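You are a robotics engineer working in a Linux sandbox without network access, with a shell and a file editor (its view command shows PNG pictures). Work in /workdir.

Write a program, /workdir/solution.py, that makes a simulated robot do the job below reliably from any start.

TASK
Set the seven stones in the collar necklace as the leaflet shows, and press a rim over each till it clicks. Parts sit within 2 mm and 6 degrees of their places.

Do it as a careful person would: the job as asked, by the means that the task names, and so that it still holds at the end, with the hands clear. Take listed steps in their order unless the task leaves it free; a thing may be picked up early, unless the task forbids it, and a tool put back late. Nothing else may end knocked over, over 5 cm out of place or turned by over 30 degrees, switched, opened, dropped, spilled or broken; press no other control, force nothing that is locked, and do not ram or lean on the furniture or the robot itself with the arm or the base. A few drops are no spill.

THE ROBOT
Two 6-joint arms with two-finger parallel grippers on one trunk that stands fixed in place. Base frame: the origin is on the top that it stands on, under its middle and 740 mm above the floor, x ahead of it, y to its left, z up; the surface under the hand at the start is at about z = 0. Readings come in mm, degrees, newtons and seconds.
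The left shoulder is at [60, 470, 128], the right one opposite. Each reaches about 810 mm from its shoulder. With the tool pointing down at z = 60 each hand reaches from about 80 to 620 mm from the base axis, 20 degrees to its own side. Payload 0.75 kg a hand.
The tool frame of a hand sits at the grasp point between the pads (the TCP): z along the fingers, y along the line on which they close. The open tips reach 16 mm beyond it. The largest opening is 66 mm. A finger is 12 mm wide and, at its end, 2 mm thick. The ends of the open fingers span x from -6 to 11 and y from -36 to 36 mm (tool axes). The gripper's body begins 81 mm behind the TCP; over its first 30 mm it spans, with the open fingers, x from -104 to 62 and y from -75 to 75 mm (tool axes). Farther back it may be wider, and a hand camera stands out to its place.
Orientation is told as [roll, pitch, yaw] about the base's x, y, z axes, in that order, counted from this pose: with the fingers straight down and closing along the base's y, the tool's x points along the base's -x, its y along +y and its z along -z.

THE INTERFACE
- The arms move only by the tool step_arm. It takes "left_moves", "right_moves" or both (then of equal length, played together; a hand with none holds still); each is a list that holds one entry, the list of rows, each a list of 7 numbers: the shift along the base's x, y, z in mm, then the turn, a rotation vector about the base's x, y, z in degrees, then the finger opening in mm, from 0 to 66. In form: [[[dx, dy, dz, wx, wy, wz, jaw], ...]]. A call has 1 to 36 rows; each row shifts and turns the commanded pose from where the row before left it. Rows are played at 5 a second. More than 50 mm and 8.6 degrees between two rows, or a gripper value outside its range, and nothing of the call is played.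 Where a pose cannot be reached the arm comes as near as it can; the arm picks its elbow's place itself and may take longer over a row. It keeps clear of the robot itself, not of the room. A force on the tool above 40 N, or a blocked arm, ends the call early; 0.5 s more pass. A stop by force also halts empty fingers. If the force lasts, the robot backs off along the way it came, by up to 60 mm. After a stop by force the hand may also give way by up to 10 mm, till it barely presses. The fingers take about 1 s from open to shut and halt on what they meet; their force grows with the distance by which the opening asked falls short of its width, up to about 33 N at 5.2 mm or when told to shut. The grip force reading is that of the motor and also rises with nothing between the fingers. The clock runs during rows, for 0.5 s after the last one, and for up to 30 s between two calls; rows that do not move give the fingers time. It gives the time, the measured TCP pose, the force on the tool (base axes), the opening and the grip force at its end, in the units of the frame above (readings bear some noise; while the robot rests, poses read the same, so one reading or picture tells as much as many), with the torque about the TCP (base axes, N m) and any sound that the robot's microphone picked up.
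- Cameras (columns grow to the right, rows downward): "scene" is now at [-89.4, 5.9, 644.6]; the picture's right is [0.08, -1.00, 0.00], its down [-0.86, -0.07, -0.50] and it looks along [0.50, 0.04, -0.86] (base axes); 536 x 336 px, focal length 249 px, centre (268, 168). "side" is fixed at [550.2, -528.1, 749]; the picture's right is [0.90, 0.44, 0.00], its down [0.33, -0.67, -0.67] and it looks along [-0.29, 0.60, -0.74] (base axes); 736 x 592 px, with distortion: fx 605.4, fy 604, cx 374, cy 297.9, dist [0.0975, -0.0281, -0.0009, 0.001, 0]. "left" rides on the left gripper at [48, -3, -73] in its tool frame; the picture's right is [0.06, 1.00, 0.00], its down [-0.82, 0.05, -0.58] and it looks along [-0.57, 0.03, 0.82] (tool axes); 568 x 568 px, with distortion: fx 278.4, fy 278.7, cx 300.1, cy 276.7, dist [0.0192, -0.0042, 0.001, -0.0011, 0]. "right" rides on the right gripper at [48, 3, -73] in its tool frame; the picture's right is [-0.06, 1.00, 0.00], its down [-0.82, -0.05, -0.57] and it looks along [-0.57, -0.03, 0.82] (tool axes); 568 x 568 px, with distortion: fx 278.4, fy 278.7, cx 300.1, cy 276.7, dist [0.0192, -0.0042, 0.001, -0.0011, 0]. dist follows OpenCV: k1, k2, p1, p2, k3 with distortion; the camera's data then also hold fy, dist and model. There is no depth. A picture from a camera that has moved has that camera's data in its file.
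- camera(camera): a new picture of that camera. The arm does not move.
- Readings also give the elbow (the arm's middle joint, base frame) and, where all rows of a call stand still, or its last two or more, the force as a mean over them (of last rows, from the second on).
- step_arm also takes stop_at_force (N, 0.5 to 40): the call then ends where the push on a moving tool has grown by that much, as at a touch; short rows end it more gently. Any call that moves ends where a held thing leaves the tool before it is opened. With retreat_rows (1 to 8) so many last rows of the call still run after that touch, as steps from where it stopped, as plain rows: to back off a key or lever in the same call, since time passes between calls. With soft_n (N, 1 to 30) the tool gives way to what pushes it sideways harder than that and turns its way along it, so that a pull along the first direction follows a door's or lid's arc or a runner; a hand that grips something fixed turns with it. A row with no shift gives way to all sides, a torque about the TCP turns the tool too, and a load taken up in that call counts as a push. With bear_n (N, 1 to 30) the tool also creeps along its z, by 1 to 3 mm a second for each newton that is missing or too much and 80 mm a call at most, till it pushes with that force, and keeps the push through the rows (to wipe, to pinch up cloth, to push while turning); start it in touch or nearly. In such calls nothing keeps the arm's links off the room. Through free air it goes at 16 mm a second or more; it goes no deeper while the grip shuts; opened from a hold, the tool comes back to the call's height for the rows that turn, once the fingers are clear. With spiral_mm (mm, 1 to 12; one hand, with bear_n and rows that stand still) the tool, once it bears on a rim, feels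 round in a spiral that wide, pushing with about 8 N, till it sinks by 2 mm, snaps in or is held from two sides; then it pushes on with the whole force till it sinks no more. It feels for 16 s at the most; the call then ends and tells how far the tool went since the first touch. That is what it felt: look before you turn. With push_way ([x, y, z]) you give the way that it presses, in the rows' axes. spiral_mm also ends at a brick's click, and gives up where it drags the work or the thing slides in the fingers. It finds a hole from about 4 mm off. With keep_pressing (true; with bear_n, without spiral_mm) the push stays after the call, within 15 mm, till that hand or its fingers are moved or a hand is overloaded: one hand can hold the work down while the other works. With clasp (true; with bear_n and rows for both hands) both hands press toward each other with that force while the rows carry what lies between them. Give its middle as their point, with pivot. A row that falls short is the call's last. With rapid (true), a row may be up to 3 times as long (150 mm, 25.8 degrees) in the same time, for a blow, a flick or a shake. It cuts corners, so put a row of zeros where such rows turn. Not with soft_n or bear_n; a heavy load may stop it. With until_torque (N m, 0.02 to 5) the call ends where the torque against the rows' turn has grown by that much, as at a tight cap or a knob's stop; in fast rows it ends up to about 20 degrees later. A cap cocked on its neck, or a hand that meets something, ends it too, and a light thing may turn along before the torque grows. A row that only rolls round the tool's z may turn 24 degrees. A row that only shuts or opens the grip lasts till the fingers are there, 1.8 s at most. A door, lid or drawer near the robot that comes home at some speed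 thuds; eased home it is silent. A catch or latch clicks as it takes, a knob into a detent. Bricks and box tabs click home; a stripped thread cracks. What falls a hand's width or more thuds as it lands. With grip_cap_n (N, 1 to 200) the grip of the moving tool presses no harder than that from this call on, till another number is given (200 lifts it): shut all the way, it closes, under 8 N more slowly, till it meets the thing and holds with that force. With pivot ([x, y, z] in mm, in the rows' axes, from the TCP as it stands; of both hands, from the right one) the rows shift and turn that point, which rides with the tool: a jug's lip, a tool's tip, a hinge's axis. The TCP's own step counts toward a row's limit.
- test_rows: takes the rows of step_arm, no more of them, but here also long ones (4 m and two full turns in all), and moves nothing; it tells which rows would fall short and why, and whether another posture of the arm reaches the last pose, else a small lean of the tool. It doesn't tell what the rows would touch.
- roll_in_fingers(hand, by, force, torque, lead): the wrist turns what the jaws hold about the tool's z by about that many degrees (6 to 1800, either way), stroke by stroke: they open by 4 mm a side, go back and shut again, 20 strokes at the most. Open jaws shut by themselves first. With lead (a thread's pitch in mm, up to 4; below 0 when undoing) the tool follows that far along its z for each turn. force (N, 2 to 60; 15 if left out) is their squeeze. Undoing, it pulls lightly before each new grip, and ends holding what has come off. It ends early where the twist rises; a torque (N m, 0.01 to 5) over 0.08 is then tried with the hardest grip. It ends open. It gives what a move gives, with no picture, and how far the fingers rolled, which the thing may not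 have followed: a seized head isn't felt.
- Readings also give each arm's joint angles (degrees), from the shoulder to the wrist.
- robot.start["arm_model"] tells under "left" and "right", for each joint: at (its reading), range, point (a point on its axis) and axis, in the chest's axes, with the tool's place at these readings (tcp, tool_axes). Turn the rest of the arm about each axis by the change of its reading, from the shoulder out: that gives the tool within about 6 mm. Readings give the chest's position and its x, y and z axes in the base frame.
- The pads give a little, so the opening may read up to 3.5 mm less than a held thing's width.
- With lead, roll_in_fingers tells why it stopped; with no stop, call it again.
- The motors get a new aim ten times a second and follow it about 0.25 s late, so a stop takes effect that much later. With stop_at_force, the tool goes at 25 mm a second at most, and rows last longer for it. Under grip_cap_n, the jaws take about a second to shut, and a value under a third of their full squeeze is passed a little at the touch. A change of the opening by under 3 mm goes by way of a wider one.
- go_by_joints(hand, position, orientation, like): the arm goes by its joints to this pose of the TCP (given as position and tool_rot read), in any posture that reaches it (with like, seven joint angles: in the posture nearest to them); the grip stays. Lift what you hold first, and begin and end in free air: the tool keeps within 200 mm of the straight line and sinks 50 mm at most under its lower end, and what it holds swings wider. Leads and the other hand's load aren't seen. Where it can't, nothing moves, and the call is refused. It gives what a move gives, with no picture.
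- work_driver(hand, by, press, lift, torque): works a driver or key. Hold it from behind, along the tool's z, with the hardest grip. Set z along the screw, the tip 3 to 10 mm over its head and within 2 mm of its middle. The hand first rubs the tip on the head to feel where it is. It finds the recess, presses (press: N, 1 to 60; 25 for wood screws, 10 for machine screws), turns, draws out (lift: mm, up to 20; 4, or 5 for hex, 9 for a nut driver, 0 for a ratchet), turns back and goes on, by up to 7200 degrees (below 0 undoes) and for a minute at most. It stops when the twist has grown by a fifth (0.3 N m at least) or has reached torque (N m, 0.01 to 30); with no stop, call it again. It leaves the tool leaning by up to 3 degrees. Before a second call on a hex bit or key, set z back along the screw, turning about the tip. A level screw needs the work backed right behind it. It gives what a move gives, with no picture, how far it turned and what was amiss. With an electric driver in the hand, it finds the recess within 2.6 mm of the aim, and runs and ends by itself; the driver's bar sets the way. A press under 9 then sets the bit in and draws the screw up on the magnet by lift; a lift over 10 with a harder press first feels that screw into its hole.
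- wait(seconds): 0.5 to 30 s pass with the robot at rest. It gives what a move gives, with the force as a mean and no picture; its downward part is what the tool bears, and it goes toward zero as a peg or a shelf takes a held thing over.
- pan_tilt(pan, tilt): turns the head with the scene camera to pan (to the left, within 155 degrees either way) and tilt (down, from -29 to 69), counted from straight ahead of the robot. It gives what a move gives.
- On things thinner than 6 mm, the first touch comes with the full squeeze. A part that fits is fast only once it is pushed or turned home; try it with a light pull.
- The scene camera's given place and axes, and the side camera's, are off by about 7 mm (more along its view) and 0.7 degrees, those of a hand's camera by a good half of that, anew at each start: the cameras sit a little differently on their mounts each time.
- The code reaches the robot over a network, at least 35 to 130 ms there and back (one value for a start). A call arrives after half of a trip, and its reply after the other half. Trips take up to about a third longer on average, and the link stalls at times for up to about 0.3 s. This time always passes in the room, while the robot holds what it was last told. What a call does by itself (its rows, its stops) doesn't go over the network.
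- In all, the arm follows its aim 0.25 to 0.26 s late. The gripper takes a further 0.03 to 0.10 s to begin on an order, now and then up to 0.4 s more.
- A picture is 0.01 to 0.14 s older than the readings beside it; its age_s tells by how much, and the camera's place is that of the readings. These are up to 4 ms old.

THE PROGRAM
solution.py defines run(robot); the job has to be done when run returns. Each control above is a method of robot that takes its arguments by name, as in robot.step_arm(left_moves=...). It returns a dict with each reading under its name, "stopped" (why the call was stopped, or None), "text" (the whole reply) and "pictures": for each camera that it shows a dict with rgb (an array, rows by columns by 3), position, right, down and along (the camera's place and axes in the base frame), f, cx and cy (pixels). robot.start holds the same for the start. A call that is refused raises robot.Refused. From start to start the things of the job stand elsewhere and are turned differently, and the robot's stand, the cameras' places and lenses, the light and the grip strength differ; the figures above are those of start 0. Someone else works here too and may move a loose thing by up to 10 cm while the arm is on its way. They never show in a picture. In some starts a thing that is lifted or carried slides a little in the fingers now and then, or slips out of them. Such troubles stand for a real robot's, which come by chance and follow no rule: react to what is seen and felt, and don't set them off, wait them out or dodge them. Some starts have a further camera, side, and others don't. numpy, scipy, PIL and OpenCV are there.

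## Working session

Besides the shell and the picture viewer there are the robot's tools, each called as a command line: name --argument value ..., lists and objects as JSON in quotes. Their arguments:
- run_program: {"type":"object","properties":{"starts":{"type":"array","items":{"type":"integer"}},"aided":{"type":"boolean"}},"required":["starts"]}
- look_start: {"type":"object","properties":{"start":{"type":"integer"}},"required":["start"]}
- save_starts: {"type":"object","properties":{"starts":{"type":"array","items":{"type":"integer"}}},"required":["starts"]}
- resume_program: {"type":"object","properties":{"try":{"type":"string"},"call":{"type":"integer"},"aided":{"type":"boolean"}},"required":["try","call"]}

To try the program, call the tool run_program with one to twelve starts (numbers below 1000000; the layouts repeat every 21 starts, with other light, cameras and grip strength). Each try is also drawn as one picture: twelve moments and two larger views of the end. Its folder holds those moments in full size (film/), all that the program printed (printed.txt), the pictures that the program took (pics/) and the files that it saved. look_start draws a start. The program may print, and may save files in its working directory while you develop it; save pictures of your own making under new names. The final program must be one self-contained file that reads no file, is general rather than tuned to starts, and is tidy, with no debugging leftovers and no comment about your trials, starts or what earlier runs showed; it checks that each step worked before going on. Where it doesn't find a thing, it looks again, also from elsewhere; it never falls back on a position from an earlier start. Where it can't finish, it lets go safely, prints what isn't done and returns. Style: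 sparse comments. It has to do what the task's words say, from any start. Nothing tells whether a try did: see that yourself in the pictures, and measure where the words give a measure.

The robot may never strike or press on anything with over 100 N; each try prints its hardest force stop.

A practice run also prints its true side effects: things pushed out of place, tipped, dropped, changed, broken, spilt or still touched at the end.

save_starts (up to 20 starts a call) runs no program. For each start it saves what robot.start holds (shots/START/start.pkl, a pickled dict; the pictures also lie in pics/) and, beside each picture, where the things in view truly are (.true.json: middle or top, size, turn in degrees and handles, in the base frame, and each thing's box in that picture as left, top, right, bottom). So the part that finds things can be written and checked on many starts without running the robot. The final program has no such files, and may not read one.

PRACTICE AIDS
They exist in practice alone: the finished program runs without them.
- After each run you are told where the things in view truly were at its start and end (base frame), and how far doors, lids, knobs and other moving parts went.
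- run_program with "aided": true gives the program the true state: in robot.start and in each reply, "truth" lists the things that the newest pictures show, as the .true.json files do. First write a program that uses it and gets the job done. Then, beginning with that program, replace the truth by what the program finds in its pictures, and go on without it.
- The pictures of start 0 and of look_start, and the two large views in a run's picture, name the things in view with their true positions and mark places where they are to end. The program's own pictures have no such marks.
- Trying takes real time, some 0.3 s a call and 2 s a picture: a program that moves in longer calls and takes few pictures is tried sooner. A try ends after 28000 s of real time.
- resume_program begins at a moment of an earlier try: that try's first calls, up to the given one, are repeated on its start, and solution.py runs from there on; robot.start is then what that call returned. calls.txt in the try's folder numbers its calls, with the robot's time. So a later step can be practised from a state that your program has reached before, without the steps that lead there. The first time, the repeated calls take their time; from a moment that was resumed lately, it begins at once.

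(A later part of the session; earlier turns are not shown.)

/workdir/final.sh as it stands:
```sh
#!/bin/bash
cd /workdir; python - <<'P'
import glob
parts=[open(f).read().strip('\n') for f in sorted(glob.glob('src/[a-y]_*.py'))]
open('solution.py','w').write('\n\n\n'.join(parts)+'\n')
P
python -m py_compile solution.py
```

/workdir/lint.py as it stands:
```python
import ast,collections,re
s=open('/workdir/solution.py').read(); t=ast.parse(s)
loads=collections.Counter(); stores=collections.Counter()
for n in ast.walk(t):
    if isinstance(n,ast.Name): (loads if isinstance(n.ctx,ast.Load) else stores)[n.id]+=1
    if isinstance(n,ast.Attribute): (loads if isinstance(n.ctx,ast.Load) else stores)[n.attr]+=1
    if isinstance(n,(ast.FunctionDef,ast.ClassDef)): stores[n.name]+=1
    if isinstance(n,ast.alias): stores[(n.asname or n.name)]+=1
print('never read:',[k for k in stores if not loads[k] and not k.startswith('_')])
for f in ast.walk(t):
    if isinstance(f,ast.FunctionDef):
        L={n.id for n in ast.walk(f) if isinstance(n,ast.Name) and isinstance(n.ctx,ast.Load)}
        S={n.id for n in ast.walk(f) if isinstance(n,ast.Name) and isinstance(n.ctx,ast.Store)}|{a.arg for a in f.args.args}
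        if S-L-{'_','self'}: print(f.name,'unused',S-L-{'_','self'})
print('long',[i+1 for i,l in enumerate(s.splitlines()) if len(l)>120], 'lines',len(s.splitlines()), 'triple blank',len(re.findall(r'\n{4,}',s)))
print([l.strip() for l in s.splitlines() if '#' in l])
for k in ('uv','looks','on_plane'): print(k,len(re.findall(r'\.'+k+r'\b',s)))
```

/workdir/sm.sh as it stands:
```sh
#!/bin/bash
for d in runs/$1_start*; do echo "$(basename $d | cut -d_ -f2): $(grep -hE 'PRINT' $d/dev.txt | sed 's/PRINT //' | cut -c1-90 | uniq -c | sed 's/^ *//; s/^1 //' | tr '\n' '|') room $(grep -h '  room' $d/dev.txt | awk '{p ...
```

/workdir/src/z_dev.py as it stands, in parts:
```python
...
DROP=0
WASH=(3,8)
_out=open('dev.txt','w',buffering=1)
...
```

run_program --starts '[109,84,86,87,91,92,93,94]' --aided true

```text
start 109: the program ran to its end; ended at 649 s after 303 calls; force stops 0; side effects: none; picture: runs/031_start109/film.png
truly, at the start (base frame, mm): turquoise cabochon middle [488.0, 200.0, 14.0], turned -33.0 degrees; carnelian cabochon middle [390.0, 248.0, 22.0], turned 127.0 degrees; carnelian cabochon middle [390.0, 124.0, 22.0], turned 164.0 degrees; moonstone cabochon middle [300.0, 209.0, 22.0], turned -159.0 degrees; moonstone cabochon middle [300.0, 117.0, 22.0], turned -122.0 degrees; lapis cabochon middle [300.0, 163.0, 22.0], turned -85.0 degrees; lapis cabochon middle [300.0, 255.0, 22.0], turned -48.0 degrees; large bezel rim middle [390.0, -226.0, 20.0], turned 90.0 degrees; medium bezel rim middle [390.0, -164.0, 20.0], turned 90.0 degrees; medium bezel rim middle [390.0, -288.0, 20.0], turned 90.0 degrees; small bezel rim middle [300.0, -295.0, 20.0], turned 90.0 degrees; small bezel rim middle [300.0, -249.0, 20.0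], turned 90.0 degrees; small bezel rim middle [300.0, -203.0, 20.0], turned 90.0 degrees; small bezel rim middle [300.0, -157.0, 20.0], turned 90.0 degrees; collar setting block middle [335.0, -20.0, 24.0], turned -90.0 degrees; green work board middle [375.0, -20.0, 8.0], turned -90.0 degrees
truly, at the end (base frame, mm): turquoise cabochon middle [260.0, -20.0, 44.0], turned 28.0 degrees; carnelian cabochon middle [268.0, -56.0, 43.0], turned -164.0 degrees; carnelian cabochon middle [268.0, 17.0, 43.0], turned 154.0 degrees; moonstone cabochon middle [287.0, -82.0, 43.0], turned -83.0 degrees; moonstone cabochon middle [287.0, 43.0, 43.0], turned 177.0 degrees; lapis cabochon middle [312.0, 60.0, 43.0], turned -150.0 degrees; lapis cabochon middle [312.0, -98.0, 43.0], turned 48.0 degrees; large bezel rim middle [260.0, -19.0, 41.0], turned 76.0 degrees; medium bezel rim middle [268.0, 17.0, 41.0], turned 52.0 degrees; medium bezel rim middle [268.0, -56.0, 41.0], turned 100.0 degrees; small bezel rim middle [312.0, -98.0, 41.0], turned 157.0 degrees; small bezel rim middle [312.0, 60.0, 41.0], turned 10.0 degrees; small bezel rim middle [287.0, -82.0, 41.0], turned 137.0 degrees; small bezel rim middle [287.0, 43.0, 41.0], turned 44.0 degrees; purple cloth middle [377.0, -473.0, 0.0], its own corners [[249.0, -343.0, 1.0], [245.0, -592.0, 1.0], [497.0, -599.0, 1.0], [501.0, -350.0, 2.0]], 100% lying open; collar setting block middle [334.0, -19.0, 24.0], turned -90.0 degrees
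All stones and rims are set.
END calls 303 pics 74 sim 649 real 978 cpu 21

start 84: the program ran to its end; ended at 663 s after 297 calls; force stops 0; side effects: none; picture: runs/031_start84/film.png
truly, at the start (base frame, mm): turquoise cabochon middle [186.0, 225.0, 14.0], turned -119.0 degrees; carnelian cabochon middle [340.0, 248.0, 22.0], turned 127.0 degrees; carnelian cabochon middle [340.0, 124.0, 22.0], turned 164.0 degrees; moonstone cabochon middle [250.0, 209.0, 22.0], turned -159.0 degrees; moonstone cabochon middle [250.0, 117.0, 22.0], turned -122.0 degrees; lapis cabochon middle [250.0, 163.0, 22.0], turned -85.0 degrees; lapis cabochon middle [250.0, 255.0, 22.0], turned -48.0 degrees; large bezel rim middle [340.0, -226.0, 20.0], turned 90.0 degrees; medium bezel rim middle [340.0, -164.0, 20.0], turned 90.0 degrees; medium bezel rim middle [340.0, -288.0, 20.0], turned 90.0 degrees; small bezel rim middle [250.0, -295.0, 20.0], turned 90.0 degrees; small bezel rim middle [250.0, -249.0, 20.0], turned 90.0 degrees; small bezel rim middle [250.0, -203.0, 20.0], turned 90.0 degrees; small bezel rim middle [250.0, -157.0, 20.0], turned 90.0 degrees; collar setting block middle [285.0, -20.0, 24.0], turned -90.0 degrees; green work board middle [325.0, -20.0, 8.0], turned -90.0 degrees
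truly, at the end (base frame, mm): turquoise cabochon middle [211.0, -20.0, 44.0], turned -135.0 degrees; carnelian cabochon middle [219.0, -57.0, 43.0], turned -177.0 degrees; carnelian cabochon middle [219.0, 16.0, 43.0], turned 154.0 degrees; moonstone cabochon middle [238.0, -83.0, 43.0], turned -98.0 degrees; moonstone cabochon middle [238.0, 42.0, 43.0], turned 177.0 degrees; lapis cabochon middle [263.0, 58.0, 43.0], turned -151.0 degrees; lapis cabochon middle [263.0, -99.0, 43.0], turned 48.0 degrees; large bezel rim middle [211.0, -20.0, 41.0], turned 75.0 degrees; medium bezel rim middle [219.0, 16.0, 41.0], turned 50.0 degrees; medium bezel rim middle [219.0, -57.0, 41.0], turned 100.0 degrees; small bezel rim middle [263.0, -99.0, 41.0], turned 157.0 degrees; small bezel rim middle [262.0, 59.0, 41.0], turned 9.0 degrees; small bezel rim middle [238.0, -83.0, 41.0], turned 137.0 degrees; small bezel rim middle [238.0, 42.0, 41.0], turned 58.0 degrees; purple cloth middle [327.0, -474.0, 0.0], its own corners [[199.0, -343.0, 1.0], [194.0, -592.0, 1.0], [447.0, -599.0, 1.0], [451.0, -350.0, 2.0]], 100% lying open; collar setting block middle [285.0, -20.0, 24.0], turned -90.0 degrees
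All stones and rims are set.
END calls 297 pics 79 sim 663 real 982 cpu 31

start 86: the program ran to its end; ended at 672 s after 315 calls; force stops 0; side effects: none; picture: runs/031_start86/film.png
truly, at the start (base frame, mm): turquoise cabochon middle [244.0, 299.0, 6.0], turned 165.0 degrees; carnelian cabochon middle [390.0, 248.0, 22.0], turned 127.0 degrees; carnelian cabochon middle [390.0, 124.0, 22.0], turned 164.0 degrees; moonstone cabochon middle [300.0, 209.0, 22.0], turned -159.0 degrees; moonstone cabochon middle [300.0, 117.0, 22.0], turned -122.0 degrees; lapis cabochon middle [300.0, 163.0, 22.0], turned -85.0 degrees; lapis cabochon middle [300.0, 255.0, 22.0], turned -48.0 degrees; large bezel rim middle [390.0, -226.0, 20.0], turned 90.0 degrees; medium bezel rim middle [390.0, -164.0, 20.0], turned 90.0 degrees; medium bezel rim middle [390.0, -288.0, 20.0], turned 90.0 degrees; small bezel rim middle [300.0, -295.0, 20.0], turned 90.0 degrees; small bezel rim middle [300.0, -249.0, 20.0], turned 90.0 degrees; small bezel rim middle [300.0, -203.0, 20.0], turned 90.0 degrees; small bezel rim middle [300.0, -157.0, 20.0], turned 90.0 degrees; collar setting block middle [335.0, -20.0, 24.0], turned -90.0 degrees; green work board middle [375.0, -20.0, 8.0], turned -90.0 degrees
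truly, at the end (base frame, mm): turquoise cabochon middle [260.0, -22.0, 44.0], turned 150.0 degrees; carnelian cabochon middle [269.0, -58.0, 43.0], turned -163.0 degrees; carnelian cabochon middle [269.0, 15.0, 43.0], turned 155.0 degrees; moonstone cabochon middle [288.0, -84.0, 43.0], turned -81.0 degrees; moonstone cabochon middle [287.0, 41.0, 43.0], turned 177.0 degrees; lapis cabochon middle [312.0, 58.0, 43.0], turned -150.0 degrees; lapis cabochon middle [313.0, -100.0, 43.0], turned 48.0 degrees; large bezel rim middle [261.0, -21.0, 41.0], turned 76.0 degrees; medium bezel rim middle [268.0, 15.0, 41.0], turned 50.0 degrees; medium bezel rim middle [269.0, -58.0, 41.0], turned 101.0 degrees; small bezel rim middle [313.0, -100.0, 41.0], turned 156.0 degrees; small bezel rim middle [312.0, 58.0, 41.0], turned 9.0 degrees; small bezel rim middle [288.0, -84.0, 41.0], turned 151.0 degrees; small bezel rim middle [287.0, 41.0, 41.0], turned 43.0 degrees; purple cloth middle [377.0, -474.0, 0.0], its own corners [[249.0, -343.0, 1.0], [244.0, -592.0, 1.0], [497.0, -599.0, 1.0], [501.0, -350.0, 2.0]], 100% lying open; collar setting block middle [335.0, -21.0, 24.0], turned -90.0 degrees
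All stones and rims are set.
END calls 315 pics 77 sim 672 real 1003 cpu 27

start 87: the program ran to its end; ended at 648 s after 317 calls; force stops 0; side effects: none; picture: runs/031_start87/film.png
truly, at the start (base frame, mm): turquoise cabochon middle [410.0, 306.0, 14.0], turned -55.0 degrees; carnelian cabochon middle [340.0, 348.0, 22.0], turned 127.0 degrees; carnelian cabochon middle [340.0, 224.0, 22.0], turned 164.0 degrees; moonstone cabochon middle [250.0, 309.0, 22.0], turned -159.0 degrees; moonstone cabochon middle [250.0, 217.0, 22.0], turned -122.0 degrees; lapis cabochon middle [250.0, 263.0, 22.0], turned -85.0 degrees; lapis cabochon middle [250.0, 355.0, 22.0], turned -48.0 degrees; large bezel rim middle [340.0, -126.0, 20.0], turned 90.0 degrees; medium bezel rim middle [340.0, -64.0, 20.0], turned 90.0 degrees; medium bezel rim middle [340.0, -188.0, 20.0], turned 90.0 degrees; small bezel rim middle [250.0, -195.0, 20.0], turned 90.0 degrees; small bezel rim middle [250.0, -149.0, 20.0], turned 90.0 degrees; small bezel rim middle [250.0, -103.0, 20.0], turned 90.0 degrees; small bezel rim middle [250.0, -57.0, 20.0], turned 90.0 degrees; collar setting block middle [285.0, 80.0, 24.0], turned -90.0 degrees; green work board middle [325.0, 80.0, 8.0], turned -90.0 degrees
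truly, at the end (base frame, mm): turquoise cabochon middle [210.0, 79.0, 44.0], turned -40.0 degrees; carnelian cabochon middle [218.0, 43.0, 43.0], turned 169.0 degrees; carnelian cabochon middle [218.0, 116.0, 43.0], turned 154.0 degrees; moonstone cabochon middle [237.0, 17.0, 43.0], turned -112.0 degrees; moonstone cabochon middle [236.0, 142.0, 43.0], turned 178.0 degrees; lapis cabochon middle [262.0, 158.0, 43.0], turned -150.0 degrees; lapis cabochon middle [262.0, 1.0, 43.0], turned 18.0 degrees; large bezel rim middle [210.0, 79.0, 41.0], turned 75.0 degrees; medium bezel rim middle [218.0, 116.0, 41.0], turned -129.0 degrees; medium bezel rim middle [218.0, 43.0, 41.0], turned 101.0 degrees; small bezel rim middle [262.0, 1.0, 41.0], turned 156.0 degrees; small bezel rim middle [262.0, 158.0, 41.0], turned -157.0 degrees; small bezel rim middle [237.0, 17.0, 41.0], turned 137.0 degrees; small bezel rim middle [237.0, 142.0, 41.0], turned -123.0 degrees; purple cloth middle [327.0, -374.0, 0.0], its own corners [[199.0, -243.0, 1.0], [194.0, -492.0, 1.0], [447.0, -499.0, 1.0], [451.0, -250.0, 2.0]], 100% lying open; collar setting block middle [284.0, 79.0, 24.0], turned -90.0 degrees
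All stones and rims are set.
END calls 317 pics 78 sim 648 real 966 cpu 26

start 91: the program ran to its end; ended at 705 s after 337 calls; force stops 0; side effects: none; picture: runs/031_start91/film.png
truly, at the start (base frame, mm): turquoise cabochon middle [202.0, 117.0, 6.0], turned -94.0 degrees; carnelian cabochon middle [390.0, 248.0, 22.0], turned 127.0 degrees; carnelian cabochon middle [390.0, 124.0, 22.0], turned 164.0 degrees; moonstone cabochon middle [300.0, 209.0, 22.0], turned -159.0 degrees; moonstone cabochon middle [300.0, 117.0, 22.0], turned -122.0 degrees; lapis cabochon middle [300.0, 163.0, 22.0], turned -85.0 degrees; lapis cabochon middle [300.0, 255.0, 22.0], turned -48.0 degrees; large bezel rim middle [390.0, -226.0, 20.0], turned 90.0 degrees; medium bezel rim middle [390.0, -164.0, 20.0], turned 90.0 degrees; medium bezel rim middle [390.0, -288.0, 20.0], turned 90.0 degrees; small bezel rim middle [300.0, -295.0, 20.0], turned 90.0 degrees; small bezel rim middle [300.0, -249.0, 20.0], turned 90.0 degrees; small bezel rim middle [300.0, -203.0, 20.0], turned 90.0 degrees; small bezel rim middle [300.0, -157.0, 20.0], turned 90.0 degrees; collar setting block middle [335.0, -20.0, 24.0], turned -90.0 degrees; green work board middle [375.0, -20.0, 8.0], turned -90.0 degrees
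truly, at the end (base frame, mm): turquoise cabochon middle [261.0, -20.0, 44.0], turned -124.0 degrees; carnelian cabochon middle [269.0, -56.0, 43.0], turned -179.0 degrees; carnelian cabochon middle [269.0, 16.0, 43.0], turned 155.0 degrees; moonstone cabochon middle [288.0, -82.0, 43.0], turned -97.0 degrees; moonstone cabochon middle [288.0, 42.0, 43.0], turned 179.0 degrees; lapis cabochon middle [312.0, 59.0, 43.0], turned -150.0 degrees; lapis cabochon middle [313.0, -99.0, 43.0], turned 33.0 degrees; large bezel rim middle [261.0, -20.0, 41.0], turned 76.0 degrees; medium bezel rim middle [269.0, 16.0, 41.0], turned 50.0 degrees; medium bezel rim middle [269.0, -56.0, 41.0], turned 101.0 degrees; small bezel rim middle [313.0, -99.0, 41.0], turned 157.0 degrees; small bezel rim middle [312.0, 59.0, 41.0], turned 24.0 degrees; small bezel rim middle [288.0, -82.0, 41.0], turned 137.0 degrees; small bezel rim middle [287.0, 42.0, 41.0], turned 57.0 degrees; purple cloth middle [377.0, -474.0, 0.0], its own corners [[249.0, -343.0, 1.0], [244.0, -592.0, 1.0], [497.0, -599.0, 1.0], [501.0, -350.0, 2.0]], 100% lying open; collar setting block middle [335.0, -20.0, 24.0], turned -90.0 degrees
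the turquoise is no longer where it was
All stones and rims are set.
END calls 337 pics 81 sim 705 real 1007 cpu 30

start 92: the program ran to its end; ended at 611 s after 299 calls; force stops 0; side effects: none; picture: runs/031_start92/film.png
truly, at the start (base frame, mm): turquoise cabochon middle [183.0, 345.0, 6.0], turned -138.0 degrees; carnelian cabochon middle [340.0, 298.0, 22.0], turned 127.0 degrees; carnelian cabochon middle [340.0, 174.0, 22.0], turned 164.0 degrees; moonstone cabochon middle [250.0, 259.0, 22.0], turned -159.0 degrees; moonstone cabochon middle [250.0, 167.0, 22.0], turned -122.0 degrees; lapis cabochon middle [250.0, 213.0, 22.0], turned -85.0 degrees; lapis cabochon middle [250.0, 305.0, 22.0], turned -48.0 degrees; large bezel rim middle [340.0, -176.0, 20.0], turned 90.0 degrees; medium bezel rim middle [340.0, -114.0, 20.0], turned 90.0 degrees; medium bezel rim middle [340.0, -238.0, 20.0], turned 90.0 degrees; small bezel rim middle [250.0, -245.0, 20.0], turned 90.0 degrees; small bezel rim middle [250.0, -199.0, 20.0], turned 90.0 degrees; small bezel rim middle [250.0, -153.0, 20.0], turned 90.0 degrees; small bezel rim middle [250.0, -107.0, 20.0], turned 90.0 degrees; collar setting block middle [285.0, 30.0, 24.0], turned -90.0 degrees; green work board middle [325.0, 30.0, 8.0], turned -90.0 degrees
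truly, at the end (base frame, mm): turquoise cabochon middle [211.0, 30.0, 44.0], turned -153.0 degrees; carnelian cabochon middle [219.0, -7.0, 43.0], turned 168.0 degrees; carnelian cabochon middle [219.0, 66.0, 43.0], turned 154.0 degrees; moonstone cabochon middle [238.0, -33.0, 43.0], turned -112.0 degrees; moonstone cabochon middle [238.0, 92.0, 43.0], turned 177.0 degrees; lapis cabochon middle [263.0, 108.0, 43.0], turned -152.0 degrees; lapis cabochon middle [263.0, -50.0, 43.0], turned 18.0 degrees; large bezel rim middle [211.0, 30.0, 41.0], turned 76.0 degrees; medium bezel rim middle [219.0, 66.0, 41.0], turned 35.0 degrees; medium bezel rim middle [219.0, -7.0, 41.0], turned 100.0 degrees; small bezel rim middle [263.0, -49.0, 41.0], turned 157.0 degrees; small bezel rim middle [263.0, 109.0, 41.0], turned 9.0 degrees; small bezel rim middle [238.0, -33.0, 41.0], turned 136.0 degrees; small bezel rim middle [238.0, 92.0, 41.0], turned 43.0 degrees; purple cloth middle [327.0, -424.0, 0.0], its own corners [[199.0, -293.0, 1.0], [194.0, -542.0, 1.0], [447.0, -549.0, 1.0], [451.0, -300.0, 2.0]], 100% lying open; collar setting block middle [285.0, 30.0, 24.0], turned -90.0 degrees
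All stones and rims are set.
END calls 299 pics 75 sim 611 real 945 cpu 26

start 93: the program ran to its end; ended at 661 s after 313 calls; force stops 0; side effects: none; picture: runs/031_start93/film.png
truly, at the start (base frame, mm): turquoise cabochon middle [225.0, 241.0, 12.0], turned 0.0 degrees; carnelian cabochon middle [390.0, 248.0, 22.0], turned 127.0 degrees; carnelian cabochon middle [390.0, 124.0, 22.0], turned 164.0 degrees; moonstone cabochon middle [300.0, 209.0, 22.0], turned -159.0 degrees; moonstone cabochon middle [300.0, 117.0, 22.0], turned -122.0 degrees; lapis cabochon middle [300.0, 163.0, 22.0], turned -85.0 degrees; lapis cabochon middle [300.0, 255.0, 22.0], turned -48.0 degrees; large bezel rim middle [390.0, -226.0, 20.0], turned 90.0 degrees; medium bezel rim middle [390.0, -164.0, 20.0], turned 90.0 degrees; medium bezel rim middle [390.0, -288.0, 20.0], turned 90.0 degrees; small bezel rim middle [300.0, -295.0, 20.0], turned 90.0 degrees; small bezel rim middle [300.0, -249.0, 20.0], turned 90.0 degrees; small bezel rim middle [300.0, -203.0, 20.0], turned 90.0 degrees; small bezel rim middle [300.0, -157.0, 20.0], turned 90.0 degrees; collar setting block middle [335.0, -20.0, 24.0], turned -90.0 degrees; green work board middle [375.0, -20.0, 8.0], turned -90.0 degrees
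truly, at the end (base frame, mm): turquoise cabochon middle [260.0, -20.0, 44.0], turned -105.0 degrees; carnelian cabochon middle [269.0, -57.0, 43.0], turned -162.0 degrees; carnelian cabochon middle [269.0, 17.0, 43.0], turned 154.0 degrees; moonstone cabochon middle [287.0, -82.0, 43.0], turned -82.0 degrees; moonstone cabochon middle [287.0, 43.0, 43.0], turned 177.0 degrees; lapis cabochon middle [312.0, 59.0, 43.0], turned -151.0 degrees; lapis cabochon middle [312.0, -99.0, 43.0], turned 33.0 degrees; large bezel rim middle [261.0, -20.0, 41.0], turned 75.0 degrees; medium bezel rim middle [269.0, 16.0, 41.0], turned 50.0 degrees; medium bezel rim middle [269.0, -56.0, 41.0], turned 115.0 degrees; small bezel rim middle [312.0, -99.0, 41.0], turned 156.0 degrees; small bezel rim middle [312.0, 59.0, 41.0], turned 9.0 degrees; small bezel rim middle [287.0, -82.0, 41.0], turned 136.0 degrees; small bezel rim middle [287.0, 42.0, 41.0], turned 42.0 degrees; purple cloth middle [377.0, -473.0, 0.0], its own corners [[249.0, -343.0, 1.0], [245.0, -592.0, 1.0], [497.0, -599.0, 1.0], [501.0, -350.0, 2.0]], 100% lying open; collar setting block middle [335.0, -20.0, 24.0], turned -90.0 degrees
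All stones and rims are set.
END calls 313 pics 81 sim 661 real 953 cpu 26

start 94: the program ran to its end; ended at 671 s after 314 calls; force stops 0; side effects: none; picture: runs/031_start94/film.png
truly, at the start (base frame, mm): turquoise cabochon middle [338.0, 425.0, 6.0], turned 159.0 degrees; carnelian cabochon middle [340.0, 348.0, 22.0], turned 127.0 degrees; carnelian cabochon middle [340.0, 224.0, 22.0], turned 164.0 degrees; moonstone cabochon middle [250.0, 309.0, 22.0], turned -159.0 degrees; moonstone cabochon middle [250.0, 217.0, 22.0], turned -122.0 degrees; lapis cabochon middle [250.0, 263.0, 22.0], turned -85.0 degrees; lapis cabochon middle [250.0, 355.0, 22.0], turned -48.0 degrees; large bezel rim middle [340.0, -126.0, 20.0], turned 90.0 degrees; medium bezel rim middle [340.0, -64.0, 20.0], turned 90.0 degrees; medium bezel rim middle [340.0, -188.0, 20.0], turned 90.0 degrees; small bezel rim middle [250.0, -195.0, 20.0], turned 90.0 degrees; small bezel rim middle [250.0, -149.0, 20.0], turned 90.0 degrees; small bezel rim middle [250.0, -103.0, 20.0], turned 90.0 degrees; small bezel rim middle [250.0, -57.0, 20.0], turned 90.0 degrees; collar setting block middle [285.0, 80.0, 24.0], turned -90.0 degrees; green work board middle [325.0, 80.0, 8.0], turned -90.0 degrees
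truly, at the end (base frame, mm): turquoise cabochon middle [211.0, 80.0, 44.0], turned 160.0 degrees; carnelian cabochon middle [219.0, 43.0, 43.0], turned 168.0 degrees; carnelian cabochon middle [219.0, 116.0, 43.0], turned 153.0 degrees; moonstone cabochon middle [237.0, 17.0, 43.0], turned -112.0 degrees; moonstone cabochon middle [238.0, 142.0, 43.0], turned 170.0 degrees; lapis cabochon middle [263.0, 159.0, 43.0], turned -150.0 degrees; lapis cabochon middle [263.0, 1.0, 43.0], turned 19.0 degrees; large bezel rim middle [211.0, 80.0, 41.0], turned -105.0 degrees; medium bezel rim middle [219.0, 116.0, 41.0], turned -129.0 degrees; medium bezel rim middle [219.0, 43.0, 41.0], turned 115.0 degrees; small bezel rim middle [262.0, 1.0, 41.0], turned 156.0 degrees; small bezel rim middle [263.0, 158.0, 41.0], turned -157.0 degrees; small bezel rim middle [238.0, 17.0, 41.0], turned 137.0 degrees; small bezel rim middle [238.0, 142.0, 41.0], turned -123.0 degrees; purple cloth middle [327.0, -374.0, 0.0], its own corners [[199.0, -243.0, 1.0], [194.0, -492.0, 1.0], [447.0, -499.0, 1.0], [451.0, -250.0, 2.0]], 100% lying open; collar setting block middle [285.0, 80.0, 24.0], turned -90.0 degrees
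All stones and rims are set.
END calls 314 pics 86 sim 670 real 969 cpu 35
```

```bash
cd /workdir; sed -i 's/^WASH=(3,8)/WASH={}/' src/z_dev.py; ./sm.sh 031 | cut -c1-150; rm -rf src_v6pre; cp -r src src_v6; ./final.sh; python lint.py | head -2; grep -nE "truth|open\(|pickle|dbg|WASH|DROP" solution.py; tail -8 solution.py; md5sum solution.py
```

```text
start109: All stones and rims are set.|END calls 303 pics 74 sim 649 real 978 cpu 21| room 5 5 
start84: wash {'right': 3.276598277170506}|All stones and rims are set.|END calls 297 pics 79 sim 663 real 982 cpu 31| room 5 5 
start86: wash {'right': 6.872878021898487}|All stones and rims are set.|END calls 315 pics 77 sim 672 real 1003 cpu 27| room 5 5 
start87: wash {'right': 7.4460768019569645}|All stones and rims are set.|END calls 317 pics 78 sim 648 real 966 cpu 26| room 5 5 
start91: wash {'right': 5.372962646913909}|the turquoise is no longer where it was|All stones and rims are set.|END calls 337 pics 81 sim 705 real 100
start92: wash {'right': 5.346290272286549}|All stones and rims are set.|END calls 299 pics 75 sim 611 real 945 cpu 26| room 5 5 
start93: wash {'right': 7.026695070414943}|All stones and rims are set.|END calls 313 pics 81 sim 661 real 953 cpu 26| room 5 5 
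start94: wash {'right': 5.00463337861219}|All stones and rims are set.|END calls 314 pics 86 sim 670 real 969 cpu 35| room 5 5 
never read: ['run']
long [] lines 1366 triple blank 0


def run(robot):
    job = Job(robot)
    job.attempt(job.work)
    job.finish()
    left = [f'{kind} at cup {i + 1}' for i, kind in job.bench.to_do()]
    print('Not done (cups counted from the left): ' + ', '.join(left) if left else 'All stones and rims are set.')
250df51b205be2fe1fa980c18b6c98e5  solution.py
```

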